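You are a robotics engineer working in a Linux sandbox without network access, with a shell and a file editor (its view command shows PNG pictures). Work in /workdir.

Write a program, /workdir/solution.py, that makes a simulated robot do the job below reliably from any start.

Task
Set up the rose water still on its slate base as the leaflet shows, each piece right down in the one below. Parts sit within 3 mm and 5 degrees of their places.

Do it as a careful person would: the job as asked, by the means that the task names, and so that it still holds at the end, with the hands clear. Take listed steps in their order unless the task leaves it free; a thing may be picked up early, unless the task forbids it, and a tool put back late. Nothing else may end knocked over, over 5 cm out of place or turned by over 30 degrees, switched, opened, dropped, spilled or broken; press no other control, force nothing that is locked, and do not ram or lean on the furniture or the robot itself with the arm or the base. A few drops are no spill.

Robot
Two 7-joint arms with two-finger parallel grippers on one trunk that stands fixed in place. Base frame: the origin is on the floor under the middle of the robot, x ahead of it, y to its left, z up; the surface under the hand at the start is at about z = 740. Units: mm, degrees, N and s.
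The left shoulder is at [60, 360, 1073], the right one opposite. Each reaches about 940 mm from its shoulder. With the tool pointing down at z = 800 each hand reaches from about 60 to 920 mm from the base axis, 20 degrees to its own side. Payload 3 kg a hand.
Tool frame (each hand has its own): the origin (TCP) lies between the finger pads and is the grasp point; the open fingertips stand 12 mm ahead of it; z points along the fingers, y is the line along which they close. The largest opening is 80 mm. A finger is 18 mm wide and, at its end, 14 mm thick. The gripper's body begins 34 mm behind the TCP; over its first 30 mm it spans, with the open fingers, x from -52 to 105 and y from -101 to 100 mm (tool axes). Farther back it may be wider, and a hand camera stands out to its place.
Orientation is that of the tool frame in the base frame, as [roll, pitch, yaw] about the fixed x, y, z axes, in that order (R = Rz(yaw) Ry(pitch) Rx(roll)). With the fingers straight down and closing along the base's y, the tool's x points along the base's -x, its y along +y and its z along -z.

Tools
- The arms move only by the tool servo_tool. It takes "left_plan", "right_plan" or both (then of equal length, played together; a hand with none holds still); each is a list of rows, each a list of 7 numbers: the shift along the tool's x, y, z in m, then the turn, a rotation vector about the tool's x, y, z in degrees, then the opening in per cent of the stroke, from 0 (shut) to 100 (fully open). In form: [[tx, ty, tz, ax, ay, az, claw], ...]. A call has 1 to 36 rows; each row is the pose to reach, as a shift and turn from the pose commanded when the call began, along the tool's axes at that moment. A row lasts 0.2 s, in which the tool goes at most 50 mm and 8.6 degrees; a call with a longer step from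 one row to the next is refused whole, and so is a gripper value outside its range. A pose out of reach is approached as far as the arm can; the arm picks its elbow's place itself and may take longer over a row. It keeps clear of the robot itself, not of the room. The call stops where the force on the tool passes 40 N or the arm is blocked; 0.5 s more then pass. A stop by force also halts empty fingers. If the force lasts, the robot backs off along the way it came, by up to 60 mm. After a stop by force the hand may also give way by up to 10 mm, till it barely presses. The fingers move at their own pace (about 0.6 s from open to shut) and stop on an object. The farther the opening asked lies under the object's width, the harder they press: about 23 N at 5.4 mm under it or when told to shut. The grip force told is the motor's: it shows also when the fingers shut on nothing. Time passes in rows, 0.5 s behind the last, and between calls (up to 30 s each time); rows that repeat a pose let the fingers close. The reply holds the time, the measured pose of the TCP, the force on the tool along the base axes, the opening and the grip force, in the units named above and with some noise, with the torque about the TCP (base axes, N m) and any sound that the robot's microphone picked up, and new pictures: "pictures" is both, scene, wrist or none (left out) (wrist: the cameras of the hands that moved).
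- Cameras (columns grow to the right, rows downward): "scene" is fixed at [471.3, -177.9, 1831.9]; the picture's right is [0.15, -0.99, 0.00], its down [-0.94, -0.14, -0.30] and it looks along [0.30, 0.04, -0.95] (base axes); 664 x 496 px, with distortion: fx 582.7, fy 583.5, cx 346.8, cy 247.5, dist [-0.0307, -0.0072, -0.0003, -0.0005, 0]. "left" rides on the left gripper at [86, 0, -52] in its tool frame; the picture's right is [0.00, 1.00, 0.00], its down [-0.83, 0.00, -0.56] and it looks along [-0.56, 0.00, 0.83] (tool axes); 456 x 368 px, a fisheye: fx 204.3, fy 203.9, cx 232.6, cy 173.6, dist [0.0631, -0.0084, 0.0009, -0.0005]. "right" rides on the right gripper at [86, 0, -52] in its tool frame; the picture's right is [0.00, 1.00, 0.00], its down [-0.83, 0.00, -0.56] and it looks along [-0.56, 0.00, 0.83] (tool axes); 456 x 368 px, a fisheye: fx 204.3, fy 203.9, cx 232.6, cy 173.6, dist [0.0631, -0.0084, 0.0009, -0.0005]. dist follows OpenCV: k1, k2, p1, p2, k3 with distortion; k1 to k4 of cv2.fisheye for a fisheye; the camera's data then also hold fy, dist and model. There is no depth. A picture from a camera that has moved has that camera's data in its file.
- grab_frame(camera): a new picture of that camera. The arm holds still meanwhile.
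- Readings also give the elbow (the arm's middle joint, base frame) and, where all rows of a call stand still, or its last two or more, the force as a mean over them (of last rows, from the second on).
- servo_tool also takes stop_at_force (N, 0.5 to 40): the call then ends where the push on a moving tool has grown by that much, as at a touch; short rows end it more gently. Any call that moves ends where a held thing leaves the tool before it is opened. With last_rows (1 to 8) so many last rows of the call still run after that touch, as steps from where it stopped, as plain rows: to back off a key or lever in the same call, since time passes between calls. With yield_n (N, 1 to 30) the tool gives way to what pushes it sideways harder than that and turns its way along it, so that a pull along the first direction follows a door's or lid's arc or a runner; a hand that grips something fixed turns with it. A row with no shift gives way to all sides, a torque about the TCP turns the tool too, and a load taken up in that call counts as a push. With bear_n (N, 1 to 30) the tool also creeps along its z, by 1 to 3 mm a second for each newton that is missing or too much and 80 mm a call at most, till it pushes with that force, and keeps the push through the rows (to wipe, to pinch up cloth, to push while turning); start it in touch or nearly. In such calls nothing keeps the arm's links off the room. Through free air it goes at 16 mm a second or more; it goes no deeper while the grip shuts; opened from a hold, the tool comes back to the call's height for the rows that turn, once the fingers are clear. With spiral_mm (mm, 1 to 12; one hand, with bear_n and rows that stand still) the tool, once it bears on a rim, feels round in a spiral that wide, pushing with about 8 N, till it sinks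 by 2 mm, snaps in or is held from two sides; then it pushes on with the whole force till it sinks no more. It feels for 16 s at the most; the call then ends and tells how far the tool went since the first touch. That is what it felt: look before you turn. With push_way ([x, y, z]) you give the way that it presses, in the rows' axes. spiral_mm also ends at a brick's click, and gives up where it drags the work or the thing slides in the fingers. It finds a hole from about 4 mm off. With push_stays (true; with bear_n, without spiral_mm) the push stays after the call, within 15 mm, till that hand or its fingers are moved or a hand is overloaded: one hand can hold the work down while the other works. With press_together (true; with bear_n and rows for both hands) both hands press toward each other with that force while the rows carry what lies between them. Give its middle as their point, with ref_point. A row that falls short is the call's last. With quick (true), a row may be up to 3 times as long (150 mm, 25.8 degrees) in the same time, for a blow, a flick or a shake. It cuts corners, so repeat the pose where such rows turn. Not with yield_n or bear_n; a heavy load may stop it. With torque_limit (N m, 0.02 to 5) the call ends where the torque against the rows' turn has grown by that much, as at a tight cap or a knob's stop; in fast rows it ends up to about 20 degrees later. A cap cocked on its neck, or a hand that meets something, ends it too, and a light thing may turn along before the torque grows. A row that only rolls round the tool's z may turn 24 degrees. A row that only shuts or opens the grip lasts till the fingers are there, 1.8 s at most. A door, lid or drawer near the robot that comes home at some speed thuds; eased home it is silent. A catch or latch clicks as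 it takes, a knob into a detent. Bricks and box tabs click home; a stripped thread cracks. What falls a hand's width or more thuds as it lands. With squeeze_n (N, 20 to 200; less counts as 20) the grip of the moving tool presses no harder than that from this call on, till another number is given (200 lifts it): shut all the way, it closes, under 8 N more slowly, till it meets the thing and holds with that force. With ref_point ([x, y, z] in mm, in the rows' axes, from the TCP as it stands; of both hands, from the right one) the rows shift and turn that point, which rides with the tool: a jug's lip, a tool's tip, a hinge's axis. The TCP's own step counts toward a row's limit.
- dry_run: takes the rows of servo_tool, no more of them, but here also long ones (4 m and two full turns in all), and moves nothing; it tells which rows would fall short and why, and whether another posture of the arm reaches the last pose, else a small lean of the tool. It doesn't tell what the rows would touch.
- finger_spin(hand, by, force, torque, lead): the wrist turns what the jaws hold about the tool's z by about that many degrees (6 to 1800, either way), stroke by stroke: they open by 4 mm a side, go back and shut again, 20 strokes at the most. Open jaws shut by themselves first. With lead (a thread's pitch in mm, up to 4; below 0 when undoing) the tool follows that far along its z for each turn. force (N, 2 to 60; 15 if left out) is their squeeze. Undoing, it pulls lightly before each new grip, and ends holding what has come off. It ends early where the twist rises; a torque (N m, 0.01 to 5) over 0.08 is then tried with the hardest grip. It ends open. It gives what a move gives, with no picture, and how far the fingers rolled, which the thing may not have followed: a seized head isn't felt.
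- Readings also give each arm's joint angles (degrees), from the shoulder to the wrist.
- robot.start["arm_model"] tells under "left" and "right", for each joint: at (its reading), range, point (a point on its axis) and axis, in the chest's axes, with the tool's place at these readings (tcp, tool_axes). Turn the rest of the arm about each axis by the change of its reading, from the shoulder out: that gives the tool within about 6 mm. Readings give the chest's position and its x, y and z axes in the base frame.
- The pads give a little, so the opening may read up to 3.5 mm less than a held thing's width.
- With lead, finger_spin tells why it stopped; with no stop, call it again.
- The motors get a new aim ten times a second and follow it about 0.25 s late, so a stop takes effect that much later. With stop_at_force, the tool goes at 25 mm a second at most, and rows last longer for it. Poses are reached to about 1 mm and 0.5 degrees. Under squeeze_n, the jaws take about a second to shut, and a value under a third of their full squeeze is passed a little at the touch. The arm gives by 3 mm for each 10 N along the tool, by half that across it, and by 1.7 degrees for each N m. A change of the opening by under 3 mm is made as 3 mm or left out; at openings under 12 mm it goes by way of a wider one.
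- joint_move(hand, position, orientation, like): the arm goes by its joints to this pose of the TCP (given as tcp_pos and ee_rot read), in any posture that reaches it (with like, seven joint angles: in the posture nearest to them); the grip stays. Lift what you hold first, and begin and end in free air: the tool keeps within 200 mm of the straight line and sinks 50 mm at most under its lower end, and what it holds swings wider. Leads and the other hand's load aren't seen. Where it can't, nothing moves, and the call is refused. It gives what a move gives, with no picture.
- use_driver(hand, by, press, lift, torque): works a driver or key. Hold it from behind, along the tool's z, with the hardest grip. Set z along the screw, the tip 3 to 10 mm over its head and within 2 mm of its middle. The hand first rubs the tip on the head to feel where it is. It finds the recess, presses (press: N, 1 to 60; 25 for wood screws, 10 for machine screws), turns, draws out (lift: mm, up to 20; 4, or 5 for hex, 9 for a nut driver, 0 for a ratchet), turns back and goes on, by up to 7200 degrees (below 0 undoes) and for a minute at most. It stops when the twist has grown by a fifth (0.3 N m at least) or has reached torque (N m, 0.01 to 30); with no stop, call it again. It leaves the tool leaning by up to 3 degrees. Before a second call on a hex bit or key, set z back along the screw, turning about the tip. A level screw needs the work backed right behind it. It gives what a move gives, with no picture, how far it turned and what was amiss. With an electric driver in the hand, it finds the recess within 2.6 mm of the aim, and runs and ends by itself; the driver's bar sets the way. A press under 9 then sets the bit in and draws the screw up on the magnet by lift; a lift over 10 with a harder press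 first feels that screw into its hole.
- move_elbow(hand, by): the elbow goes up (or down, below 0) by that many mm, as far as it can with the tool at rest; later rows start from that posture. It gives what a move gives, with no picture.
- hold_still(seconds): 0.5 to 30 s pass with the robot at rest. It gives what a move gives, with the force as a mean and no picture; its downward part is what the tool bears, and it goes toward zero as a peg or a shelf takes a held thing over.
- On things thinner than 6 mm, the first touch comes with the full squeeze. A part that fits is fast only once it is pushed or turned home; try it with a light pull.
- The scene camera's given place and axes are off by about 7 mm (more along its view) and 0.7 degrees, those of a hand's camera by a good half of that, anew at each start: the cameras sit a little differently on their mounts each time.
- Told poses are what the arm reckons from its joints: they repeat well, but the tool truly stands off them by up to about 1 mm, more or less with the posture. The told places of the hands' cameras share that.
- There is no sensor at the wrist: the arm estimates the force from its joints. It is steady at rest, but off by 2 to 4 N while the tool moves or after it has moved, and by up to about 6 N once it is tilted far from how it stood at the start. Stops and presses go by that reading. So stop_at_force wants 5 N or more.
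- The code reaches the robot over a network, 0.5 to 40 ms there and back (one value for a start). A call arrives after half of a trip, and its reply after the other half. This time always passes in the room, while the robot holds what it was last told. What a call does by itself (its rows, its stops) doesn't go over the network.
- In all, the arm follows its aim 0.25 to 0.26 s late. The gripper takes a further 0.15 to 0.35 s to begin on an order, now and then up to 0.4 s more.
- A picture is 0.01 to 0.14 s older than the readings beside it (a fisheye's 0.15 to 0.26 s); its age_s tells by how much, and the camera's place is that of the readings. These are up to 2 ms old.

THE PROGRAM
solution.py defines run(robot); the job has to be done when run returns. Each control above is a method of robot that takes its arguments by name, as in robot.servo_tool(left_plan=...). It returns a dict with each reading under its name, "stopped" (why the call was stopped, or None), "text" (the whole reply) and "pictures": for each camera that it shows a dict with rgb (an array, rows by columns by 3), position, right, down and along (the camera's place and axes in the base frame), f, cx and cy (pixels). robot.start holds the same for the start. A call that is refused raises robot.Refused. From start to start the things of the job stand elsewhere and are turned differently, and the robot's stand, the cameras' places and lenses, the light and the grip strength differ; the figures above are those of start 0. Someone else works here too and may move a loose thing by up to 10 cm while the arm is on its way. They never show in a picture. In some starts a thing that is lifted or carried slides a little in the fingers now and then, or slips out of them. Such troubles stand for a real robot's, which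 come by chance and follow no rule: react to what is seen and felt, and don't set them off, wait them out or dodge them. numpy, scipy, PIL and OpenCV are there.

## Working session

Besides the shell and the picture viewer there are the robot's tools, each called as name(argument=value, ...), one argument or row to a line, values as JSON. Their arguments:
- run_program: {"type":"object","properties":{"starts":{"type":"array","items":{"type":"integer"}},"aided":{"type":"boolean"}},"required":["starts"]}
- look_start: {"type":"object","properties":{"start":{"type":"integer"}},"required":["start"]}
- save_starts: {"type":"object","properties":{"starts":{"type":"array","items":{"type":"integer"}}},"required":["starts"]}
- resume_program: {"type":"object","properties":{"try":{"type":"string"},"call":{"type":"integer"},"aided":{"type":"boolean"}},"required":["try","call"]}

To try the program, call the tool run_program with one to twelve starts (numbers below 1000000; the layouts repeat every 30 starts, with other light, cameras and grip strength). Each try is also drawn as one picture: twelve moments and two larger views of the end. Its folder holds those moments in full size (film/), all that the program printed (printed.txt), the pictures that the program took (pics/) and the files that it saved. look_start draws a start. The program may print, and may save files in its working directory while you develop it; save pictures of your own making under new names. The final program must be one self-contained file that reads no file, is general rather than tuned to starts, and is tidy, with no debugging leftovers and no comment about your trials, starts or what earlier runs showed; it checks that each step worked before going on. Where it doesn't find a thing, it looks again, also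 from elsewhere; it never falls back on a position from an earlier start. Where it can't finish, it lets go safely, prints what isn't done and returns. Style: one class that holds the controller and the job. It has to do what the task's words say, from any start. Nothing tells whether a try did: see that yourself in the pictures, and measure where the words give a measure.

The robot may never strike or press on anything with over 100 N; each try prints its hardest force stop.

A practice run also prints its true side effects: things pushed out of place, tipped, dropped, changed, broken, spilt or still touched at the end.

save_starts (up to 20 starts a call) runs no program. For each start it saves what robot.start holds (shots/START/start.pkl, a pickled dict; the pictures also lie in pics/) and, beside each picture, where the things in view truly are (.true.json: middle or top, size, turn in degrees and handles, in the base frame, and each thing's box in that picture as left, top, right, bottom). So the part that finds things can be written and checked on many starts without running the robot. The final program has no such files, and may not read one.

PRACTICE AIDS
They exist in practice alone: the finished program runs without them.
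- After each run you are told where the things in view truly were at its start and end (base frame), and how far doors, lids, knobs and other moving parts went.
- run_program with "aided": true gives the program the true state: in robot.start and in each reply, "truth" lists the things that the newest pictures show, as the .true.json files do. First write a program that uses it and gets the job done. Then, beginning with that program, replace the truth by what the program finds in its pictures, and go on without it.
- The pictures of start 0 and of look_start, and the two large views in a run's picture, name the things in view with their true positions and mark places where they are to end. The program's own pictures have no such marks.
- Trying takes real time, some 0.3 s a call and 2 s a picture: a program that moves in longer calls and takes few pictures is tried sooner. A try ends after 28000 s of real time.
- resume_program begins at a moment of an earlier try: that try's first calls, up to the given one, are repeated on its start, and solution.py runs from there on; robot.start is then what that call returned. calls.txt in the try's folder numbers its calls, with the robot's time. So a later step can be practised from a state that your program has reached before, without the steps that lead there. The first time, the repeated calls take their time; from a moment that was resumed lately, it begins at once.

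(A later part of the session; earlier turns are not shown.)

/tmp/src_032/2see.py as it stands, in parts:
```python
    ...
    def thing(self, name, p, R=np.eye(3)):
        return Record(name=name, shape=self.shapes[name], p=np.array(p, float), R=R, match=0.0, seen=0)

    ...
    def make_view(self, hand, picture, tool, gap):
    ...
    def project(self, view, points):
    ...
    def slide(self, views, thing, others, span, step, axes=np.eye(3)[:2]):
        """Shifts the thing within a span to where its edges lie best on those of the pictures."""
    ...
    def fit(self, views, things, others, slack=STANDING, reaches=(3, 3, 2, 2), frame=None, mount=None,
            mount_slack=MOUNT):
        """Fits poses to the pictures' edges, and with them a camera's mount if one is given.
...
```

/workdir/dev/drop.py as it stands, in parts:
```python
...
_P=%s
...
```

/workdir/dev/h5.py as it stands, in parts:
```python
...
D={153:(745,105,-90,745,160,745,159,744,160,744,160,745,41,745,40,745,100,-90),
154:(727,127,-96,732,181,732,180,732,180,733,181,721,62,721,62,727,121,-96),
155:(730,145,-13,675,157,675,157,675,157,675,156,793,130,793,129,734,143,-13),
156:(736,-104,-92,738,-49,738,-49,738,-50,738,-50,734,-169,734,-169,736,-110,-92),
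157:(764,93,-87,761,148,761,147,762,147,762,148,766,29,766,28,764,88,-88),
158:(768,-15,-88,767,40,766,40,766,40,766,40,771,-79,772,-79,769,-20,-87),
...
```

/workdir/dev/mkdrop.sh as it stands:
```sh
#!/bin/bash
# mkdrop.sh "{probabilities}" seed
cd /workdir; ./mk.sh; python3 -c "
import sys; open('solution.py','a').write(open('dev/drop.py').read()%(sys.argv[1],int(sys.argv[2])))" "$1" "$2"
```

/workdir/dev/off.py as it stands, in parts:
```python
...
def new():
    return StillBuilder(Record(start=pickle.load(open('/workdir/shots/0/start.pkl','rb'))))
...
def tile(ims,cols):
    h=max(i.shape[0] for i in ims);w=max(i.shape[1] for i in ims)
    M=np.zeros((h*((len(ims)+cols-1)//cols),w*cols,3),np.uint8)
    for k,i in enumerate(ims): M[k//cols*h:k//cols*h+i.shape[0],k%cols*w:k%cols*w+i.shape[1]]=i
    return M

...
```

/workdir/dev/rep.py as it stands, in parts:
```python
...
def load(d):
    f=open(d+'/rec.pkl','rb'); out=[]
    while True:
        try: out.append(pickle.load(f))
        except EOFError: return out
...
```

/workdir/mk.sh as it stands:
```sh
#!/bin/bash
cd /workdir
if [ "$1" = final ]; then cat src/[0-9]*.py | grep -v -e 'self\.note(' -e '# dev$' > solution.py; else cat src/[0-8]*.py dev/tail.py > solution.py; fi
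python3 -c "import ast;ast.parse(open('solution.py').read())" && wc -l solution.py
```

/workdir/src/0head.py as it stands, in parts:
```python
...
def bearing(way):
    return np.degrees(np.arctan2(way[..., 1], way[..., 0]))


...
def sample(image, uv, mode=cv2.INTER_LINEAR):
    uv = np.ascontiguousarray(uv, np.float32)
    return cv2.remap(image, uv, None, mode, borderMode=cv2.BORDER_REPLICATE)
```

View /tmp/sl.png

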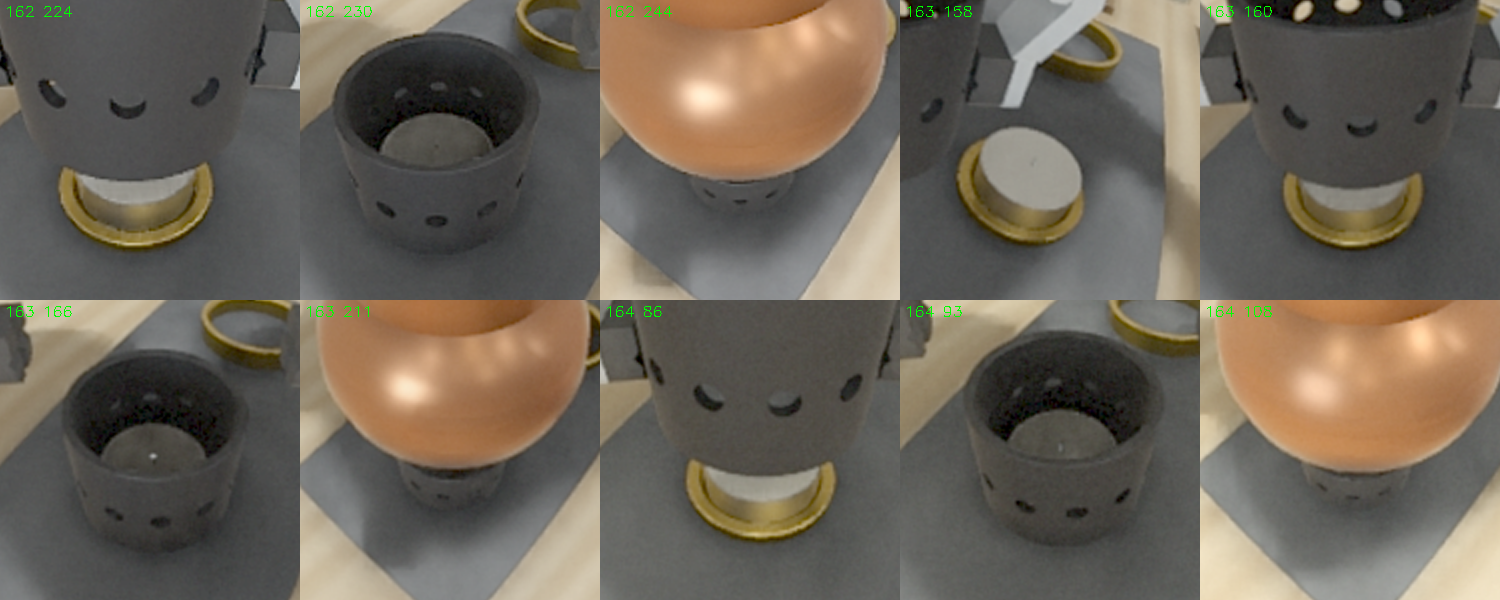

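View /tmp/tea.png

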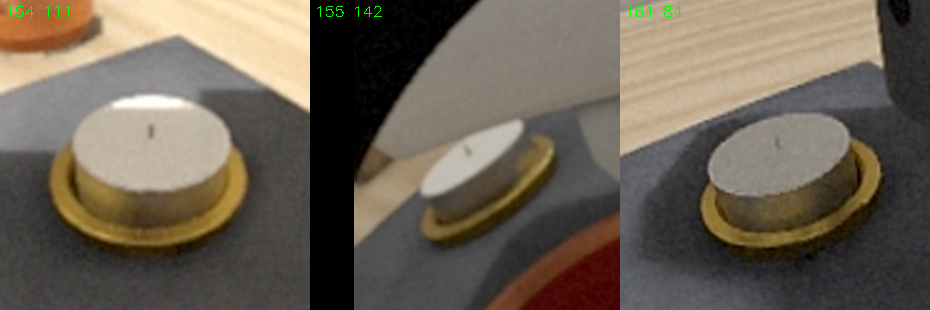

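```bash
cd /workdir/dev; cat > h8.py <<'E'
from off import *
exec(open('h5.py').read().split('for k,d')[0])
s=new(); ims=[]
for k,n in ((162,230),(163,166),(164,93)):
    f=glob.glob('/workdir/runs/037_start%d/pics/%03d_*.json'%(k,n))[0]
    pic=json.load(open(f)); pic['rgb']=cv2.imread(f[:-4]+'png')[:,:,::-1]
    v=s.make_view('left',pic,(np.array([0,0,5000.]),np.eye(3)),80); s.in_sight=lambda v,p,uv:np.ones(p.shape[:-1],bool)
    d=D[k]; t=s.thing('stove sleeve',(d[3],d[4],756)); s.slide([v],t,[],8,.5); s.fit([v],[t],[],(20,20,5,0,0,0),(4,3,2,2))
    a0=np.radians(bearing(v.p-t.p)); A,Z=np.meshgrid(a0+np.radians(np.arange(-75,75,.4)),np.arange(52,-7,-.2))
    P=t.p+np.dstack([29*np.cos(A),29*np.sin(A),Z]); im=sample(np.float32(pic['rgb']),s.project(v,P),cv2.INTER_CUBIC).mean(2)
    im=np.uint8(np.clip(im*230/np.percentile(im[60:230],90),0,255)); im=cv2.cvtColor(im,cv2.COLOR_GRAY2BGR)
    for z in (0,22.5,45): cv2.line(im,(0,int((52-z)*5)),(400,int((52-z)*5)),(0,0,255))
    print(k,t.p,t.match); ims.append(im)
cv2.imwrite('/tmp/sl.png',tile(ims,3))
E
python3 h8.py; cd ..; grep -l -e 'sleeve slipped' runs/*/printed.txt; echo; grep -l -e 'tea light slipped' runs/*/printed.txt; echo; grep -h -e 'stove  fallen' -e 'tea li fallen' runs/*/log.txt
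```

```text
162 [767.38 170.45 758.97] 0.4900824369957104
163 [778.71 174.95 753.1 ] 0.26806942761135666
164 [747.47 107.24 756.87] 0.4989986821231361
runs/018_start17/printed.txt
runs/021_start21/printed.txt
runs/024_start9/printed.txt
runs/026_start0/printed.txt
runs/026_start8/printed.txt
runs/037_start162/printed.txt

runs/021_start21/printed.txt
runs/022_start17/printed.txt
runs/028_start16/printed.txt
runs/036_start20/printed.txt
runs/037_start162/printed.txt
runs/037_start163/printed.txt

 85/33  140s stove  fallen [796.6 -164.0 792.9] m0.40 axis [-53.1 21.5 0.0]
107/42  190s stove  fallen [813.6 -369.2 772.5] m0.39 axis [-45.0 -35.5 -0.9]
127/50  236s stove  fallen [763.5 -173.6 779.6] m0.48 axis [-56.2 -8.8 -6.5]
166/66  319s stove  fallen [885.4 -416.9 739.1] m0.38 axis [1.3 -5.2 57.0]
211/83  415s stove  fallen [639.7 391.2 773.1] m0.44 axis [57.3 0.1 -0.3]
228/78  461s stove  fallen [728.1 22.9 766.4] m0.66 axis [-11.6 11.0 55.0]
115/45  204s stove  fallen [696.8 383.8 769.0] m0.78 axis [-57.3 0.7 -0.0]
 76/29  127s tea li fallen [790.2 -69.6 754.0] m0.87 axis [-1.5 -0.9 57.3]
 93/32  175s tea li fallen [766.9 83.8 765.2] m0.74 axis [14.7 -18.5 52.2]
```

View /tmp/sl.png

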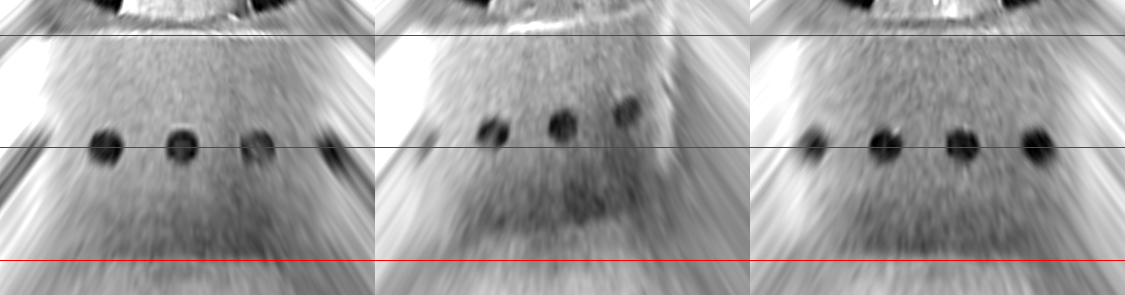

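```bash
cd /workdir; cat runs/0[12]*/printed.txt runs/03*/printed.txt | grep -o 'the .* slipped' | sort | uniq -c; for n in petal boiler; do echo; grep -l -e "$n.* slipped" runs/*/printed.txt | while read f; do echo "$(dirname $f) $(grep -c "$n.* slipped" $f) | $(tail -1 $f | cut -c1-40) | $(grep -h -e "${n:0:5}.* fallen" $(dirname $f)/log.txt 2>/dev/null | grep -o 'axis.*' | tr '\n' ' ')"; done; done; cat dev/drop.py; cat dev/slips.py | head -30
```

```text
      3 the boiler slipped
      3 the bottle slipped
      5 the coil cooler slipped
     12 the onion head slipped
      2 the petal column slipped
      3 the pipe slipped
      6 the stove sleeve slipped
      6 the tea light slipped

runs/018_start15 1 | remaining ['coil cooler', 'pipe'] | 
runs/037_start158 1 | The still is set up. | 

runs/014_start1 1 | remaining ['boiler', 'petal column', 'on | 
runs/022_start18 1 | remaining [] | axis [-0.2 8.3 56.7] 
runs/037_start163 1 | The still is set up. | 
import re as _re
_P=%s
class _Drop(_Dbg):
    """opens the jaws at a random moment of a carry"""
    def take(s,plan):
        super().take(plan); n=plan.part.name
        if not hasattr(s,'_rng'): s._rng=np.random.default_rng(int(abs(s.things['slate'].p[1])/8)+%d); s._done=set()
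        s._left=None
        if n in _P and n not in s._done and s._rng.random()<_P[n]: s._left=int(s._rng.integers(7,24))
        s._done.add(n)
    def servo(s,hand,poses,**o):
        if s.held and s.held.hand==hand and getattr(s,'_left',None) is not None and not o:
            if len(poses)<s._left: s._left-=len(poses)+2; s._left=max(s._left,1)
            else:
                poses=poses[:s._left+2][:34]; s._left=None; p0,R0=s.pose(hand); held=s.held
                rows=[[*map(float,(p-p0)@R0/1000),*map(float,Rotation.from_matrix(R0.T@R).as_rotvec(degrees=True)),0.] for p,R in poses]
                for r in rows[-3:]: r[6]=(held.gap+5)/.8
                s.reading=s.robot.servo_tool(**{hand+'_plan':rows}); p,R=s.pose(hand); held.part.p,held.part.R=p+R@held.p,R@held.R
                s.held=None; s.last_places[held.part.name]=s.centre(held.part); s._lost=held.part.name
                raise Moved('test drop of the %%s at %%s'%%(held.part.name,held.part.p.round()))
        return super().servo(hand,poses,**o)
    def look(s,hand):
        r=s.robot.grab_frame(camera=hand)
        for t in r.get('truth') or []:
            if t['name']==_TN.get(getattr(s,'_lost',None)): s.note('truth %%s %%s tilt %%s'%%(t['name'],t['centre'],t['tilt'])); s._lost=None
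        return s.make_view(hand,r['pictures'][hand],s.pose(hand),s.gap(hand))
_Dbg=_Drop
# readings round each slip
from rep import *
import re
for d in sorted(glob.glob('/workdir/runs/01[4-9]_start*')+glob.glob('/workdir/runs/02*_start*')):
    if len(sys.argv)>1 and d.split('/')[-1]<sys.argv[1]: continue
    txt=open(d+'/log.txt').read()
    S=re.findall(r'(\d+)/ *\d+ +\d+s !! the (.*) slipped',txt)
    if S: rec=load(d)
    for n,name in S:
        n=int(n); h='left' if 'left_plan' in rec[n][1] else 'right'
        g=int(re.findall(r'(\d+)/.*%s +grip'%name[:6],txt[:txt.index('%d/'%n)])[-1])
        print(d[-11:],name,'grip at',np.array(rec[g-1][2][h+'_tcp_pos']),'gap %.1f'%rec[g-1][2][h+'_finger_gap'])
        for k in range(max(g+1,n-1),n+1):
            r=rec[k][2]
            if rec[k][0]=='servo_tool': print('    ',k,'t+%.1f'%(r['time_s']-rec[g-1][2]['time_s']),np.array(r[h+'_tcp_pos']),'gap',r[h+'_finger_gap'],'rows',len(rec[k][1][h+'_plan']),str(r['stopped'])[:24],re.findall(r'(?:sound|heard)[^\n]*',r['text'])[:1])
```

```bash
cd /workdir; cat > dev/drop2.py <<'E'
class _End(Exception): pass
class _Many(_Drop):
    """drops again and again on the way to the seat; ends when the last of the dropped parts is seated"""
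    def transfer(s,plan):
        s._seat=not plan.target
        super().transfer(plan)
        if all(n in s.seated for n in _P): raise _End()
    def take(s,plan):
        s._n=getattr(s,'_n',{}); n=plan.part.name
        super().take(plan); s._left=None
        if n in _P and s._seat and s._n.get(n,0)<_P[n]:
            s._n[n]=s._n.get(n,0)+1; s._left=int(s._rng.integers(7,24))
    def run(s):
        try: super().run()
        except _End: print('ok')
_Dbg=_Many
E
sed -i 's/^class _End/class _End/' dev/drop2.py; bash dev/mkdrop.sh "{'tea light':3,'petal column':3}" 5; cat dev/drop2.py >> solution.py; python3 -c "import ast;ast.parse(open('solution.py').read())"
```

```text
2009 solution.py
```

run_program(
  starts=[2,6,9,12,15,21,24,27],
  aided=true,
)

```text
start 2: the program ran to its end; ended at 2160 s after 1077 calls; force stops 0; side effects: none; picture: runs/038_start2/film.png
truly, at the start (base frame, mm): slate base middle [780.0, 50.0, 754.0], turned -80.0 degrees; tea light middle [611.0, 99.0, 748.0], turned 102.0 degrees; stove sleeve middle [632.0, 180.0, 762.0], turned 136.0 degrees; copper boiler middle [661.0, 370.0, 786.0], turned 132.0 degrees; petal column middle [802.0, 274.0, 768.0], turned 165.0 degrees; onion head middle [907.0, 307.0, 770.0], turned 162.0 degrees; rose water bottle middle [640.0, 15.0, 782.0], turned -112.0 degrees; coil cooler middle [653.0, -163.0, 802.0], turned -129.0 degrees; swan neck pipe middle [768.0, -192.0, 802.0], turned -96.0 degrees; cooler block middle [653.0, -163.0, 753.0], turned -129.0 degrees; pipe rest middle [768.0, -192.0, 777.0], turned -96.0 degrees; name plate middle [660.0, 550.0, 765.0], turned -90.0 degrees; plate block middle [660.0, 550.0, 750.0], turned -90.0 degrees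; glass dome middle [800.0, 605.0, 822.0], turned -90.0 degrees; rose head middle [651.0, 656.0, 788.0], turned -50.0 degrees
truly, at the end (base frame, mm): slate base middle [780.0, 50.0, 754.0], turned -80.0 degrees; stove sleeve middle [771.0, 104.0, 778.0], turned 136.0 degrees; copper boiler middle [771.0, 103.0, 839.0], turned 134.0 degrees; petal column middle [870.0, 123.0, 770.0], turned -166.0 degrees; onion head middle [907.0, 307.0, 770.0], turned 162.0 degrees; rose water bottle middle [640.0, 15.0, 782.0], turned -112.0 degrees; coil cooler middle [653.0, -163.0, 802.0], turned -129.0 degrees; swan neck pipe middle [768.0, -192.0, 802.0], turned -96.0 degrees; name plate middle [660.0, 550.0, 765.0], turned -90.0 degrees; plate block middle [660.0, 550.0, 750.0], turned -90.0 degrees; rose block middle [650.0, 655.0, 755.0], turned -90.0 degrees; cooler block middle [653.0, -163.0, 753.0], turned -129.0 degrees
Setback: test drop of the tea light at [712.  86. 794.].
Setback: test drop of the tea light at [764. 100. 794.].
Setback: the fingers did not close on the tea light.
Setback: no way was found to move the tea light.
Setback: test drop of the tea light at [766.  97. 791.].
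Setback: not found: tea light.
Setback: no way was found to move the tea light.
Setback: test drop of the petal column at [787. 273. 798.].
Setback: test drop of the petal column at [750. 252. 810.].
Setback: test drop of the petal column at [810. 145. 916.].
Setback: no way was found to move the petal column.
Setback: no way was found to move the petal column.
Setback: no way was found to move the petal column.
Setback: the petal column is not where it was.
Setback: no way was found to move the petal column.
Setback: the petal column is not where it was.
Setback: not found: petal column.
Setback: not found: petal column.
Setback: no way was found to move the petal column.
Setback: the petal column is not where it was.
Not done: petal column, onion head, bottle, coil cooler, pipe.

start 6: the program ran to its end; ended at 647 s after 377 calls; force stops 0; side effects: none; picture: runs/038_start6/film.png
truly, at the start (base frame, mm): slate base middle [736.0, -104.0, 754.0], turned -92.0 degrees; tea light middle [853.0, -94.0, 748.0], turned 100.0 degrees; stove sleeve middle [613.0, -32.0, 762.0], turned -113.0 degrees; copper boiler middle [729.0, 137.0, 786.0], turned -1.0 degrees; petal column middle [846.0, 108.0, 768.0], turned -69.0 degrees; onion head middle [807.0, 281.0, 770.0], turned 36.0 degrees; rose water bottle middle [592.0, -194.0, 782.0], turned 100.0 degrees; coil cooler middle [847.0, -281.0, 792.0], turned 173.0 degrees; swan neck pipe middle [757.0, -364.0, 802.0], turned -88.0 degrees; cooler block middle [630.0, -285.0, 753.0], turned -90.0 degrees; pipe rest middle [757.0, -363.0, 777.0], turned -88.0 degrees; name plate middle [660.0, 400.0, 765.0], turned -90.0 degrees; plate block middle [660.0, 400.0, 750.0], turned -90.0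 degrees; glass dome middle [800.0, 455.0, 822.0], turned -90.0 degrees; rose head middle [651.0, 506.0, 788.0], turned -50.0 degrees
truly, at the end (base frame, mm): slate base middle [736.0, -104.0, 754.0], turned -92.0 degrees; stove sleeve middle [738.0, -50.0, 778.0], turned -113.0 degrees; copper boiler middle [739.0, -50.0, 839.0], turned 0.0 degrees; petal column middle [738.0, -50.0, 903.0], turned 25.0 degrees; onion head middle [807.0, 281.0, 770.0], turned 36.0 degrees; rose water bottle middle [592.0, -194.0, 782.0], turned 100.0 degrees; coil cooler middle [847.0, -281.0, 792.0], turned 173.0 degrees; swan neck pipe middle [757.0, -364.0, 802.0], turned -88.0 degrees; cooler block middle [630.0, -285.0, 753.0], turned -90.0 degrees; pipe rest middle [757.0, -363.0, 777.0], turned -88.0 degrees; rose head middle [651.0, 506.0, 788.0], turned -50.0 degrees; rose block middle [650.0, 505.0, 755.0], turned -90.0 degrees; name plate middle [660.0, 400.0, 765.0], turned -90.0 degrees; plate block middle [660.0, 400.0, 750.0], turned -90.0 degrees
Setback: test drop of the tea light at [735. -43. 791.].
Setback: test drop of the tea light at [752.   9. 801.].
Setback: test drop of the tea light at [752.  10. 802.].
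Setback: test drop of the petal column at [746.  40. 909.].
Setback: test drop of the petal column at [775.  -1. 915.].
Setback: test drop of the petal column at [687.  65. 854.].
ok

start 9: the program ran to its end; ended at 1138 s after 600 calls; force stops 0; side effects: still column broken; picture: runs/038_start9/film.png
truly, at the start (base frame, mm): slate base middle [776.0, 10.0, 754.0], turned -90.0 degrees; tea light middle [667.0, 21.0, 748.0], turned -79.0 degrees; stove sleeve middle [622.0, 133.0, 762.0], turned -92.0 degrees; copper boiler middle [641.0, 381.0, 786.0], turned 104.0 degrees; petal column middle [630.0, 209.0, 768.0], turned -90.0 degrees; onion head middle [732.0, 247.0, 770.0], turned -105.0 degrees; rose water bottle middle [575.0, -36.0, 782.0], turned -149.0 degrees; coil cooler middle [833.0, -180.0, 792.0], turned -99.0 degrees; swan neck pipe middle [750.0, -218.0, 802.0], turned -98.0 degrees; cooler block middle [630.0, -185.0, 753.0], turned -90.0 degrees; name plate middle [660.0, 500.0, 765.0], turned -90.0 degrees; plate block middle [660.0, 500.0, 750.0], turned -90.0 degrees; rose head middle [651.0, 606.0, 788.0], turned -50.0 degrees; glass dome middle [800.0, 555.0, 822.0], turned -90.0 degrees; pipe rest middle [750.0, -218.0, 777.0], turned -98.0 degrees; rose block middle [650.0, 605.0, 755.0], turned -90.0 degrees
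truly, at the end (base frame, mm): slate base middle [776.0, 10.0, 754.0], turned -90.0 degrees; stove sleeve middle [775.0, 65.0, 778.0], turned -93.0 degrees; copper boiler middle [775.0, 66.0, 839.0], turned 106.0 degrees; petal column middle [838.0, 8726.0, -59993.0], turned -54.0 degrees; onion head middle [732.0, 247.0, 770.0], turned -105.0 degrees; rose water bottle middle [644.0, -73.0, 783.0], turned -164.0 degrees; coil cooler middle [833.0, -180.0, 792.0], turned -99.0 degrees; swan neck pipe middle [750.0, -218.0, 802.0], turned -98.0 degrees; rose head middle [651.0, 606.0, 788.0], turned -50.0 degrees; name plate middle [660.0, 500.0, 765.0], turned -90.0 degrees; plate block middle [660.0, 500.0, 750.0], turned -90.0 degrees; rose block middle [650.0, 605.0, 755.0], turned -90.0 degrees; cooler block middle [630.0, -185.0, 753.0], turned -90.0 degrees
Setback: test drop of the tea light at [729.  10. 788.].
Setback: test drop of the petal column at [651.  77. 772.].
Setback: test drop of the petal column at [770.  56. 918.].
Setback: no way was found to move the petal column.
Setback: the petal column is not where it was.
Setback: not found: petal column.
Setback: no way was found to move the petal column.
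Setback: not found: petal column.
Setback: not found: petal column.
Setback: not found: petal column.
Not done: petal column, onion head, bottle, coil cooler, pipe.

start 12: the program ran to its end; ended at 678 s after 426 calls; force stops 0; side effects: none; picture: runs/038_start12/film.png
truly, at the start (base frame, mm): slate base middle [759.0, 113.0, 754.0], turned -96.0 degrees; tea light middle [620.0, 98.0, 748.0], turned -121.0 degrees; stove sleeve middle [744.0, 318.0, 762.0], turned 8.0 degrees; copper boiler middle [619.0, 276.0, 786.0], turned -1.0 degrees; petal column middle [698.0, 415.0, 768.0], turned 84.0 degrees; onion head middle [833.0, 376.0, 770.0], turned 117.0 degrees; rose water bottle middle [618.0, 12.0, 782.0], turned -140.0 degrees; coil cooler middle [847.0, -192.0, 792.0], turned -61.0 degrees; swan neck pipe middle [734.0, -167.0, 802.0], turned -90.0 degrees; cooler block middle [630.0, -85.0, 753.0], turned -90.0 degrees; pipe rest middle [734.0, -167.0, 777.0], turned -90.0 degrees; name plate middle [660.0, 600.0, 765.0], turned -90.0 degrees; plate block middle [660.0, 600.0, 750.0], turned -90.0 degrees
truly, at the end (base frame, mm): slate base middle [759.0, 113.0, 754.0], turned -96.0 degrees; stove sleeve middle [764.0, 167.0, 778.0], turned 7.0 degrees; copper boiler middle [764.0, 167.0, 839.0], turned 0.0 degrees; petal column middle [764.0, 167.0, 903.0], turned 126.0 degrees; onion head middle [833.0, 376.0, 770.0], turned 117.0 degrees; rose water bottle middle [618.0, 12.0, 782.0], turned -140.0 degrees; coil cooler middle [847.0, -192.0, 792.0], turned -61.0 degrees; swan neck pipe middle [734.0, -167.0, 802.0], turned -90.0 degrees; cooler block middle [630.0, -85.0, 753.0], turned -90.0 degrees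; pipe rest middle [734.0, -167.0, 777.0], turned -90.0 degrees; leaflet middle [1060.0, -57.0, 873.0], turned -101.0 degrees
Setback: test drop of the tea light at [810. 210. 790.].
Setback: test drop of the tea light at [763. 178. 790.].
Setback: test drop of the tea light at [780. 219. 784.].
Setback: the hand met something on its way down to the tea light.
Setback: not found: tea light.
Setback: test drop of the petal column at [743. 332. 763.].
Setback: test drop of the petal column at [726. 353. 761.].
Setback: test drop of the petal column at [789. 241. 908.].
ok

start 15: the program ran to its end; ended at 641 s after 388 calls; force stops 0; side effects: none; picture: runs/038_start15/film.png
truly, at the start (base frame, mm): slate base middle [780.0, 2.0, 754.0], turned 89.0 degrees; tea light middle [668.0, 46.0, 748.0], turned 163.0 degrees; stove sleeve middle [606.0, 127.0, 762.0], turned -76.0 degrees; copper boiler middle [709.0, 317.0, 786.0], turned -15.0 degrees; petal column middle [709.0, 194.0, 768.0], turned 59.0 degrees; onion head middle [912.0, 174.0, 770.0], turned 164.0 degrees; rose water bottle middle [654.0, -80.0, 782.0], turned 39.0 degrees; coil cooler middle [649.0, -284.0, 792.0], turned 172.0 degrees; swan neck pipe middle [755.0, -283.0, 802.0], turned -100.0 degrees; cooler block middle [630.0, -185.0, 753.0], turned -90.0 degrees; pipe rest middle [755.0, -283.0, 777.0], turned -100.0 degrees; name plate middle [660.0, 500.0, 765.0], turned -90.0 degrees; plate block middle [660.0, 500.0, 750.0], turned -90.0 degrees
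truly, at the end (base frame, mm): slate base middle [781.0, 2.0, 754.0], turned 89.0 degrees; tea light middle [744.0, -38.0, 767.0], turned 156.0 degrees; stove sleeve middle [606.0, 127.0, 762.0], turned -76.0 degrees; copper boiler middle [709.0, 317.0, 786.0], turned -15.0 degrees; petal column middle [709.0, 194.0, 768.0], turned 59.0 degrees; onion head middle [912.0, 174.0, 770.0], turned 164.0 degrees; rose water bottle middle [654.0, -80.0, 782.0], turned 39.0 degrees; coil cooler middle [649.0, -284.0, 792.0], turned 172.0 degrees; swan neck pipe middle [755.0, -283.0, 802.0], turned -100.0 degrees; rose head middle [651.0, 606.0, 788.0], turned -50.0 degrees; name plate middle [660.0, 500.0, 765.0], turned -90.0 degrees; plate block middle [660.0, 500.0, 750.0], turned -90.0 degrees; rose block middle [650.0, 605.0, 755.0], turned -90.0 degrees; cooler block middle [630.0, -185.0, 753.0], turned -90.0 degrees
Setback: test drop of the tea light at [ 742. -103.  791.].
Setback: test drop of the tea light at [774. -47. 799.].
Setback: test drop of the tea light at [780. -53. 785.].
Setback: the hand met something on its way down to the tea light.
Setback: the fingers did not close on the tea light.
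Setback: the fingers did not close on the tea light.
Setback: the fingers did not close on the tea light.
Setback: the fingers did not close on the tea light.
Setback: the tea light was gone when the fingers came down.
Setback: no way was found to move the tea light.
Not done: tea light, stove sleeve, boiler, petal column, onion head, bottle, coil cooler, pipe.

start 21: the program ran to its end; ended at 1713 s after 1011 calls; force stops 0; side effects: none; picture: runs/038_start21/film.png
truly, at the start (base frame, mm): slate base middle [788.0, 64.0, 754.0], turned -89.0 degrees; tea light middle [623.0, 177.0, 748.0], turned 63.0 degrees; stove sleeve middle [719.0, 437.0, 762.0], turned -154.0 degrees; copper boiler middle [684.0, 305.0, 786.0], turned -109.0 degrees; petal column middle [876.0, 258.0, 768.0], turned 126.0 degrees; onion head middle [877.0, 415.0, 770.0], turned -131.0 degrees; rose water bottle middle [670.0, 30.0, 782.0], turned -90.0 degrees; coil cooler middle [613.0, -268.0, 792.0], turned 103.0 degrees; swan neck pipe middle [803.0, -220.0, 802.0], turned -126.0 degrees; cooler block middle [630.0, -135.0, 753.0], turned -90.0 degrees; pipe rest middle [803.0, -220.0, 777.0], turned -126.0 degrees; leaflet middle [1015.0, -174.0, 873.0], turned -99.0 degrees; name plate middle [660.0, 550.0, 765.0], turned -90.0 degrees
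truly, at the end (base frame, mm): slate base middle [791.0, 46.0, 754.0], turned -90.0 degrees; tea light middle [754.0, 136.0, 764.0], turned 73.0 degrees; stove sleeve middle [719.0, 437.0, 762.0], turned -154.0 degrees; copper boiler middle [684.0, 305.0, 786.0], turned -109.0 degrees; petal column middle [876.0, 258.0, 768.0], turned 126.0 degrees; onion head middle [877.0, 415.0, 770.0], turned -131.0 degrees; rose water bottle middle [670.0, 30.0, 782.0], turned -90.0 degrees; coil cooler middle [613.0, -268.0, 792.0], turned 103.0 degrees; swan neck pipe middle [803.0, -220.0, 802.0], turned -126.0 degrees; rose head middle [651.0, 656.0, 788.0], turned -50.0 degrees; name plate middle [660.0, 550.0, 765.0], turned -90.0 degrees; plate block middle [660.0, 550.0, 750.0], turned -90.0 degrees; rose block middle [650.0, 655.0, 755.0], turned -90.0 degrees; cooler block middle [630.0, -135.0, 753.0], turned -90.0 degrees
Setback: test drop of the tea light at [787. 120. 784.].
Setback: the fingers did not close on the tea light.
Setback: test drop of the tea light at [750. 107. 786.].
Setback: test drop of the tea light at [746. 128. 783.].
Setback: the small ring is not where it was.
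Setback: the small ring is not where it was.
Setback: the small ring is not where it was.
Setback: the small ring is not where it was.
Setback: the small ring is not where it was.
Setback: the small ring is not where it was.
Setback: the small ring is not where it was.
Setback: the small ring is not where it was.
Setback: the small ring is not where it was.
Setback: the small ring is not where it was.
Setback: the small ring is not where it was.
Setback: the small ring is not where it was.
Setback: the small ring is not where it was.
Setback: the tea light slipped out of the fingers.
Setback: the small ring is not where it was.
Setback: the fingers did not close on the tea light.
Not done: tea light, stove sleeve, boiler, petal column, onion head, bottle, coil cooler, pipe.

start 24: the program ran to its end; ended at 570 s after 356 calls; force stops 0; side effects: none; picture: runs/038_start24/film.png
truly, at the start (base frame, mm): slate base middle [783.0, -42.0, 754.0], turned -95.0 degrees; tea light middle [812.0, 149.0, 748.0], turned -82.0 degrees; stove sleeve middle [652.0, 243.0, 762.0], turned -106.0 degrees; copper boiler middle [610.0, 95.0, 786.0], turned -162.0 degrees; petal column middle [731.0, 151.0, 768.0], turned -16.0 degrees; onion head middle [920.0, 178.0, 770.0], turned 24.0 degrees; rose water bottle middle [630.0, -24.0, 782.0], turned 10.0 degrees; coil cooler middle [675.0, -448.0, 792.0], turned 21.0 degrees; swan neck pipe middle [780.0, -282.0, 802.0], turned -103.0 degrees; cooler block middle [630.0, -285.0, 753.0], turned -90.0 degrees; pipe rest middle [781.0, -282.0, 777.0], turned -103.0 degrees; name plate middle [660.0, 400.0, 765.0], turned -90.0 degrees; plate block middle [660.0, 400.0, 750.0], turned -90.0 degrees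; rose head middle [651.0, 506.0, 788.0], turned -50.0 degrees; rose block middle [650.0, 505.0, 755.0], turned -90.0 degrees; glass dome middle [800.0, 455.0, 822.0], turned -90.0 degrees
truly, at the end (base frame, mm): slate base middle [784.0, -42.0, 754.0], turned -95.0 degrees; stove sleeve middle [789.0, 12.0, 778.0], turned -105.0 degrees; copper boiler middle [789.0, 13.0, 839.0], turned -162.0 degrees; petal column middle [788.0, 13.0, 903.0], turned -14.0 degrees; onion head middle [920.0, 178.0, 770.0], turned 24.0 degrees; rose water bottle middle [630.0, -24.0, 782.0], turned 10.0 degrees; coil cooler middle [675.0, -448.0, 792.0], turned 21.0 degrees; swan neck pipe middle [780.0, -282.0, 802.0], turned -103.0 degrees; pipe rest middle [781.0, -282.0, 777.0], turned -103.0 degrees; cooler block middle [630.0, -285.0, 753.0], turned -90.0 degrees; ribbon reel middle [1140.0, 115.0, 754.0], turned -50.0 degrees
Setback: test drop of the tea light at [802. 130. 771.].
Setback: test drop of the tea light at [778. -30. 793.].
Setback: test drop of the tea light at [764. -44. 810.].
Setback: the stove sleeve was gone when the fingers came down.
Setback: test drop of the petal column at [704. 106. 817.].
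Setback: test drop of the petal column at [698. 101. 781.].
Setback: test drop of the petal column at [698. 103. 782.].
ok

start 27: the program ran to its end; ended at 615 s after 356 calls; force stops 0; side effects: none; picture: runs/038_start27/film.png
truly, at the start (base frame, mm): slate base middle [748.0, 98.0, 754.0], turned 91.0 degrees; tea light middle [608.0, 167.0, 748.0], turned 140.0 degrees; stove sleeve middle [599.0, 256.0, 762.0], turned 167.0 degrees; copper boiler middle [644.0, 401.0, 786.0], turned -162.0 degrees; petal column middle [778.0, 317.0, 768.0], turned 106.0 degrees; onion head middle [912.0, 383.0, 770.0], turned -42.0 degrees; rose water bottle middle [847.0, -92.0, 782.0], turned -16.0 degrees; coil cooler middle [660.0, -153.0, 802.0], turned -70.0 degrees; swan neck pipe middle [750.0, -135.0, 802.0], turned -90.0 degrees; cooler block middle [660.0, -153.0, 753.0], turned -70.0 degrees; pipe rest middle [750.0, -135.0, 777.0], turned -90.0 degrees; name plate middle [660.0, 600.0, 765.0], turned -90.0 degrees; plate block middle [660.0, 600.0, 750.0], turned -90.0 degrees
truly, at the end (base frame, mm): slate base middle [748.0, 98.0, 754.0], turned 91.0 degrees; stove sleeve middle [750.0, 43.0, 778.0], turned 130.0 degrees; copper boiler middle [749.0, 44.0, 839.0], turned -163.0 degrees; petal column middle [750.0, 44.0, 903.0], turned -166.0 degrees; onion head middle [912.0, 383.0, 770.0], turned -42.0 degrees; rose water bottle middle [580.0, -20.0, 783.0], turned -16.0 degrees; coil cooler middle [660.0, -153.0, 802.0], turned -70.0 degrees; swan neck pipe middle [750.0, -135.0, 802.0], turned -90.0 degrees; pipe rest middle [750.0, -135.0, 777.0], turned -90.0 degrees; cooler block middle [660.0, -153.0, 753.0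], turned -70.0 degrees; leaflet middle [1034.0, -104.0, 873.0], turned -93.0 degrees
Setback: test drop of the tea light at [627. 143. 772.].
Setback: test drop of the tea light at [668.  67. 795.].
Setback: test drop of the tea light at [703.   3. 791.].
Setback: test drop of the petal column at [758. 272. 779.].
Setback: test drop of the petal column at [738. 180. 795.].
Setback: test drop of the petal column at [704. 246. 790.].
ok
```

```bash
cd /workdir; cp /tmp/final_037.py dev/final_037.py; cp dev/final_037.py solution.py; rm -rf dev/src_037; cp -r src dev/src_037; grep -h truth runs/038_*/log.txt | cut -c13-; echo; sed -n '/test drop/,$p' runs/038_start21/log.txt | grep -v -e ' there ' | head -48 | cut -c1-150; grep 'slate  there' runs/038_start21/log.txt | head -8
```

```text
 !! truth tea light [782.0, 183.0, 770.0] tilt 0
 !! truth tea light [757.0, 207.0, 767.0] tilt 11
 !! truth tea light [770.0, 216.0, 764.0] tilt 0
s !! truth petal column [716.0, 369.0, 768.0] tilt 0
s !! truth petal column [730.0, 372.0, 768.0] tilt 0
s !! truth petal column [779.0, 274.0, 768.0] tilt 0
 !! truth tea light [729.0, -66.0, 764.0] tilt 0
 !! truth tea light [743.0, -21.0, 764.0] tilt 0
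 !! truth tea light [746.0, -36.0, 768.0] tilt 12
 !! truth tea light [655.0, 89.0, 748.0] tilt 180
 !! truth tea light [735.0, 81.0, 767.0] tilt 170
 !! truth tea light [739.0, 70.0, 764.0] tilt 180
s !! truth petal column [803.0, 275.0, 768.0] tilt 0
s !! truth petal column [745.0, 263.0, 768.0] tilt 0
s !! truth petal column [870.0, 123.0, 770.0] tilt 90
 !! truth tea light [748.0, 116.0, 767.0] tilt 11
 !! truth tea light [748.0, 100.0, 767.0] tilt 10
 !! truth tea light [744.0, 125.0, 764.0] tilt 0
 !! truth tea light [836.0, 132.0, 748.0] tilt 0
 !! truth tea light [788.0, 13.0, 764.0] tilt 0
 !! truth tea light [773.0, -31.0, 764.0] tilt 0
 !! truth petal column [701.0, 119.0, 768.0] tilt 0
s !! truth petal column [701.0, 120.0, 768.0] tilt 0
s !! truth petal column [693.0, 128.0, 768.0] tilt 0
 !! truth tea light [608.0, 166.0, 748.0] tilt 0
 !! truth tea light [647.0, 104.0, 748.0] tilt 0
 !! truth tea light [687.0, 31.0, 764.0] tilt 0
 !! truth petal column [753.0, 280.0, 768.0] tilt 0
 !! truth petal column [733.0, 296.0, 770.0] tilt 90
s !! truth petal column [690.0, 266.0, 768.0] tilt 0
 !! truth tea light [748.0, -68.0, 770.0] tilt 0
 !! truth tea light [745.0, -32.0, 770.0] tilt 0
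 !! truth tea light [750.0, -2.0, 764.0] tilt 0
 !! truth petal column [742.0, 51.0, 768.0] tilt 0
 !! truth petal column [763.0, 94.0, 770.0] tilt 90
s !! truth petal column [662.0, 103.0, 768.0] tilt 0
 !! truth tea light [650.0, 38.0, 748.0] tilt 180
 !! truth petal column [653.0, 79.0, 768.0] tilt 0
 !! truth petal column [838.0, 8726.0, -59993.0] tilt 76

 52/18   85s !! test drop of the tea light at [787. 120. 784.]
 56/19   94s !! truth tea light [748.0, 116.0, 767.0] tilt 11
 80/29  126s tea li atseat d[0.6 3.2 -2.8] r[-0.4 -0.8 0.0] m0.56 n229
 80/29  126s tea li plan   [787.9 122.3 753.2] left lean 1 cost 0.0 yaw 12->12 
 82/30  131s tea li hover  d[-1.3 -2.6 0.0] r[-0.0 -0.0 0.0] m0.43 n57
 84/31  137s tea li low    d[-7.4 -4.2 0.0] r[0.0 -0.0 0.0] m0.40 n54
 87/31  144s !! the fingers did not close on the tea light
118/42  188s tea li atseat d[0.2 -9.2 -1.6] r[-0.8 0.8 0.0] m0.36 n230
128/45  205s tea li close  [752.6 97.7 761.9] m0.65 axis [-14.6 4.8 55.2]
128/45  205s tea li fallen [752.6 97.7 761.9] m0.65 axis [-14.6 4.8 55.2]
128/45  205s tea li plan   [752.6 97.7 761.9] left lean 10 cost 0.8 yaw 1->48 
130/46  210s tea li hover  d[-0.3 1.1 -0.5] r[0.2 0.3 0.0] m0.72 n80
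132/47  217s tea li low    d[0.8 0.4 -0.4] r[2.3 0.9 0.5] m0.58 n82
134/48  218s tea li grip   d[0.0 0.4 -0.0] r[0.0 0.0 0.0] m0.55 n47 at[752.3 99.1 761.4] gap 36.7 80.1 F 19 0
136/48  221s !! test drop of the tea light at [750. 107. 786.]
140/49  231s !! truth tea light [748.0, 100.0, 767.0] tilt 10
165/59  266s tea li atseat d[1.0 -9.8 -2.8] r[-0.5 -0.6 0.0] m0.41 n227
175/62  282s tea li close  [749.8 101.0 761.6] m0.62 axis [-13.9 0.7 55.6]
175/62  282s tea li fallen [749.8 101.0 761.6] m0.62 axis [-13.9 0.7 55.6]
175/62  282s tea li plan   [749.8 101.0 761.6] left lean 8 cost 0.7 yaw 4->48 
177/63  288s tea li hover  d[-1.1 0.4 -0.5] r[-0.2 0.7 -0.0] m0.83 n81
179/64  294s tea li low    d[-0.1 -0.5 0.1] r[0.4 0.4 0.1] m0.83 n82
181/65  296s tea li grip   d[0.0 -0.5 0.0] r[0.0 0.0 0.0] m0.51 n47 at[748.7 100.9 761.1] gap 36.7 80.1 F 18 0
183/65  300s !! test drop of the tea light at [746. 128. 783.]
187/66  309s !! truth tea light [744.0, 125.0, 764.0] tilt 0
215/76  348s tea li atseat d[2.6 -10.9 -5.4] r[-1.9 -0.4 0.0] m0.41 n219
225/79  365s tea li close  [744.2 126.3 756.8] m0.70 axis [-0.7 0.2 57.3]
225/79  365s tea li fallen [744.2 126.3 756.8] m0.70 axis [-0.7 0.2 57.3]
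225/79  365s tea li plan   [744.2 126.3 756.8] left lean 1 cost 0.0 yaw -96->-96 
230/80  375s tea li hover  d[0.7 -1.0 -0.0] r[0.0 0.0 0.0] m0.75 n81
232/81  382s tea li low    d[-0.6 0.1 0.0] r[-0.0 0.0 -0.0] m0.78 n82
234/82  384s tea li grip   d[-0.2 0.1 0.0] r[-0.0 -0.0 -0.0] m0.65 n46 at[744.7 125.4 756.9] gap 36.4 80.1 F 19 0
239/84  388s tea li load   d[-0.1 -0.5 -0.1] r[-0.2 0.0 -0.0] m0.83 n46
239/84  388s small  seat   d[2.9 -5.1 -0.0] r[0.0 -0.0 -0.0] m0.16 n152
239/84  388s !! the small ring is not where it was
241/85  390s tea li load   d[0.0 -0.7 -0.6] r[-0.1 0.0 -0.0] m0.79 n46
271/96  441s tea li atseat d[1.1 -10.7 -6.4] r[-1.8 -0.8 0.0] m0.39 n219
280/99  456s tea li close  [744.4 126.7 757.3] m0.76 axis [-0.3 -0.4 57.3]
280/99  456s tea li fallen [744.4 126.7 757.3] m0.76 axis [-0.3 -0.4 57.3]
280/99  456s tea li plan   [744.4 126.7 757.3] left lean -1 cost 0.0 yaw -96->-96 
285/100  467s tea li hover  d[0.7 -0.6 -0.0] r[-0.0 -0.0 -0.0] m0.77 n81
287/101  474s tea li low    d[-0.6 0.1 0.0] r[-0.0 0.0 -0.0] m0.78 n82
289/102  476s tea li grip   d[-0.2 0.1 -0.0] r[-0.0 0.0 0.0] m0.68 n48 at[744.9 126.2 757.3] gap 36.4 80.1 F 19 0
294/104  480s tea li load   d[-0.1 -1.2 -1.2] r[-0.5 0.1 0.0] m0.87 n48
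294/104  480s small  seat   d[2.2 -5.6 -0.0] r[0.0 0.0 -0.0] m0.19 n145
294/104  480s !! the small ring is not where it was
296/105  482s tea li load   d[0.1 -0.0 0.4] r[0.7 -0.1 0.0] m0.78 n46
328/116  533s tea li atseat d[1.1 -10.0 -6.3] r[-1.4 -0.5 0.0] m0.42 n218
 36/14   53s slate  there  d[-0.0 0.1 0.0] r[0.0 -0.0 0.0] m0.82 n560
 71/26  111s slate  there  d[-0.0 1.5 -0.0] r[0.0 0.0 0.2] m0.77 n625
109/39  171s slate  there  d[3.4 0.8 -0.0] r[0.0 0.0 0.0] m0.55 n641
156/56  249s slate  there  d[3.8 -1.8 -0.0] r[0.0 0.0 -0.3] m0.53 n654
204/73  329s slate  there  d[3.8 1.7 -0.0] r[0.0 0.0 -0.1] m0.57 n633
263/93  426s slate  there  d[3.9 -0.4 -0.0] r[0.0 0.0 -0.2] m0.58 n622
319/113  517s slate  there  d[3.1 -2.4 -0.0] r[0.0 0.0 -0.4] m0.52 n654
375/133  610s slate  there  d[4.2 -0.8 -0.0] r[0.0 0.0 -0.0] m0.55 n637
```

```bash
cd /workdir; tac runs/038_start15/log.txt | sed '/test drop/q' | tac | grep -v -e ' there ' | cut -c1-150 | head -70; echo; echo == 2;  tac runs/038_start2/log.txt | sed '/test drop/q' | tac | grep -v -e ' there ' | cut -c1-150 | head -40
```

```text
127/50  214s !! test drop of the tea light at [780. -53. 785.]
131/51  223s !! truth tea light [746.0, -36.0, 768.0] tilt 12
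154/61  252s tea li atseat d[0.9 0.5 1.1] r[-1.2 -0.1 0.0] m0.56 n332
154/61  252s tea li plan   [779.7 -53.2 756.0] right lean 6 cost 0.2 yaw 48->48 
156/62  258s tea li hover  d[-4.0 -4.2 -0.0] r[-0.0 0.0 0.0] m0.69 n64
159/62  268s !! the hand met something on its way down to the tea light
185/73  302s tea li atseat d[1.2 0.7 -0.4] r[-1.0 -0.4 0.0] m0.57 n269
185/73  302s tea li plan   [779.7 -53.2 756.0] right lean -0 cost 0.4 yaw -24->-24 
187/74  307s tea li hover  d[-0.4 0.8 0.0] r[0.0 0.0 -0.0] m0.59 n73
189/75  313s tea li low    d[-8.5 5.5 -0.0] r[-0.0 0.0 0.0] m0.31 n77
192/75  318s !! the fingers did not close on the tea light
222/86  359s tea li atseat d[0.8 0.6 -0.2] r[-1.6 1.4 0.0] m0.56 n307
222/86  359s tea li plan   [779.7 -53.2 756.0] right lean -0 cost 0.6 yaw 144->144 
227/87  370s tea li hover  d[5.7 -1.0 -0.0] r[0.0 -0.0 0.0] m0.84 n65
229/88  377s tea li low    d[4.7 -7.4 0.0] r[-0.0 0.0 -0.0] m0.40 n80
232/88  384s !! the fingers did not close on the tea light
264/99  427s tea li atseat d[2.2 0.6 1.6] r[-1.2 0.2 0.0] m0.56 n324
264/99  427s tea li plan   [779.7 -53.2 756.0] right lean -6 cost 0.7 yaw 180->180 
269/100  440s tea li hover  d[7.6 0.2 0.0] r[0.0 -0.0 0.0] m0.90 n70
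271/101  447s tea li low    d[3.4 -2.5 0.0] r[0.0 0.0 0.0] m0.38 n77
274/101  451s !! the fingers did not close on the tea light
307/112  498s tea li atseat d[2.0 0.5 3.3] r[-2.3 0.2 0.0] m0.56 n329
307/112  498s tea li plan   [781.7 -52.7 759.3] right lean -5 cost 0.8 yaw 216->216 
312/113  512s tea li hover  d[5.4 2.2 -0.5] r[-0.0 -0.5 0.0] m0.70 n74
315/114  521s tea li low    d[4.6 2.7 -0.0] r[0.3 -0.3 0.0] m0.47 n78
318/114  528s !! the fingers did not close on the tea light
351/125  574s tea li atseat d[2.2 0.6 2.2] r[-1.6 -0.2 0.0] m0.56 n324
351/125  574s tea li plan   [781.9 -52.6 758.2] left lean 19 cost 1.7 yaw -24->-24 
354/126  586s tea li hover  d[-4.2 2.0 0.2] r[-0.1 0.2 -0.0] m0.56 n64
356/127  592s tea li low    d[-5.4 -1.7 -0.4] r[0.2 0.5 -0.0] m0.24 n68
357/127  594s !! the tea light was gone when the fingers came down
385/138  632s tea li atseat d[2.3 2.2 -7.5] r[3.4 -0.8 0.0] m0.69 n212
385/138  632s !! no way was found to move the tea light
cpu 50 {'left': [1.46, 6.42, 0.34, -0.42, 0.11, 0.11], 'right': [-0.49, 2.23, -6.59, -0.33, 0.24, -0.26]}

== 2
478/167  781s !! test drop of the petal column at [810. 145. 916.]
484/168  790s !! truth petal column [870.0, 123.0, 770.0] tilt 90
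510/178  826s petal  atseat d[-1.6 -0.3 9.3] r[-0.6 -0.3 0.0] m0.27 n1230
510/178  826s cooler found  [653.4 -163.1 740.0] m0.43 axis [-0.0 0.0 57.3]
519/181  846s petal  close  [865.0 151.2 769.5] m0.62 axis [13.0 -55.8 0.8]
519/181  846s petal  fallen [865.0 151.2 769.5] m0.62 axis [13.0 -55.8 0.8]
519/181  846s !! no way was found to move the petal column
550/192  898s petal  atseat d[-0.5 -0.2 8.4] r[-1.1 -1.3 0.0] m0.28 n1160
559/195  926s petal  close  [864.2 150.6 771.5] m0.52 axis [12.4 -55.9 1.3]
559/195  926s petal  close  [783.2 51.1 793.0] m0.35 axis [2.1 -55.4 -14.5]
559/195  926s petal  close  [771.2 148.3 780.2] m0.37 axis [56.6 8.3 3.2]
565/198  951s petal  close  [864.2 150.6 771.5] m0.52 axis [12.4 -55.9 1.3]
565/198  951s petal  close  [783.2 51.1 793.0] m0.35 axis [2.1 -55.4 -14.5]
565/198  951s petal  close  [771.2 148.3 780.2] m0.37 axis [56.6 8.3 3.2]
574/201  966s petal  close  [771.2 148.3 780.2] m0.37 axis [56.6 8.3 3.2]
574/201  966s petal  close  [733.3 -212.7 765.0] m0.31 axis [53.5 -12.0 16.8]
574/201  966s petal  close  [807.1 -146.8 765.8] m0.33 axis [-56.2 5.4 9.9]
574/201  966s petal  fallen [864.2 150.6 771.5] m0.52 axis [12.4 -55.9 1.3]
574/201  966s !! no way was found to move the petal column
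603/212 1017s petal  atseat d[1.6 -2.0 -0.3] r[-0.7 -2.7 0.0] m0.29 n1152
612/215 1045s petal  close  [864.3 151.2 770.5] m0.45 axis [13.0 -55.8 0.5]
612/215 1045s petal  close  [779.5 184.2 782.7] m0.33 axis [7.4 -55.9 10.1]
612/215 1045s petal  close  [785.8 47.5 787.1] m0.41 axis [52.9 8.3 20.4]
620/218 1070s petal  close  [865.3 150.8 769.0] m0.46 axis [12.3 -56.0 1.0]
620/218 1070s petal  close  [794.3 125.5 784.6] m0.39 axis [-8.9 56.6 -0.4]
620/218 1070s petal  close  [793.9 18.1 781.9] m0.35 axis [56.4 9.7 3.0]
629/221 1100s petal  close  [793.9 18.1 781.9] m0.35 axis [56.4 9.7 3.0]
629/221 1100s petal  close  [789.7 -218.5 782.4] m0.27 axis [-54.8 4.8 -16.2]
629/221 1100s petal  close  [802.0 -161.0 780.7] m0.28 axis [-56.4 3.9 -9.6]
629/221 1100s petal  fallen [865.3 150.8 769.0] m0.46 axis [12.3 -56.0 1.0]
629/221 1100s !! no way was found to move the petal column
659/232 1153s petal  atseat d[-1.4 -0.7 8.7] r[-1.8 0.4 0.0] m0.28 n1170
668/235 1181s petal  close  [865.2 151.2 769.9] m0.38 axis [12.6 -55.9 0.6]
668/235 1181s petal  close  [813.7 39.2 803.6] m0.32 axis [-55.1 6.7 -14.3]
668/235 1181s petal  close  [779.6 184.2 780.6] m0.35 axis [7.5 -55.9 10.1]
676/238 1208s petal  close  [865.6 150.9 769.6] m0.39 axis [11.8 -56.0 1.2]
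676/238 1208s petal  close  [802.8 126.1 782.6] m0.40 axis [-8.6 56.7 -0.2]
676/238 1208s petal  close  [801.5 55.9 783.3] m0.37 axis [56.6 8.4 3.5]
684/241 1237s petal  close  [786.7 -233.4 782.3] m0.26 axis [-52.4 18.0 -14.8]
684/241 1237s petal  close  [756.7 -137.1 768.7] m0.29 axis [57.3 1.5 1.6]
```

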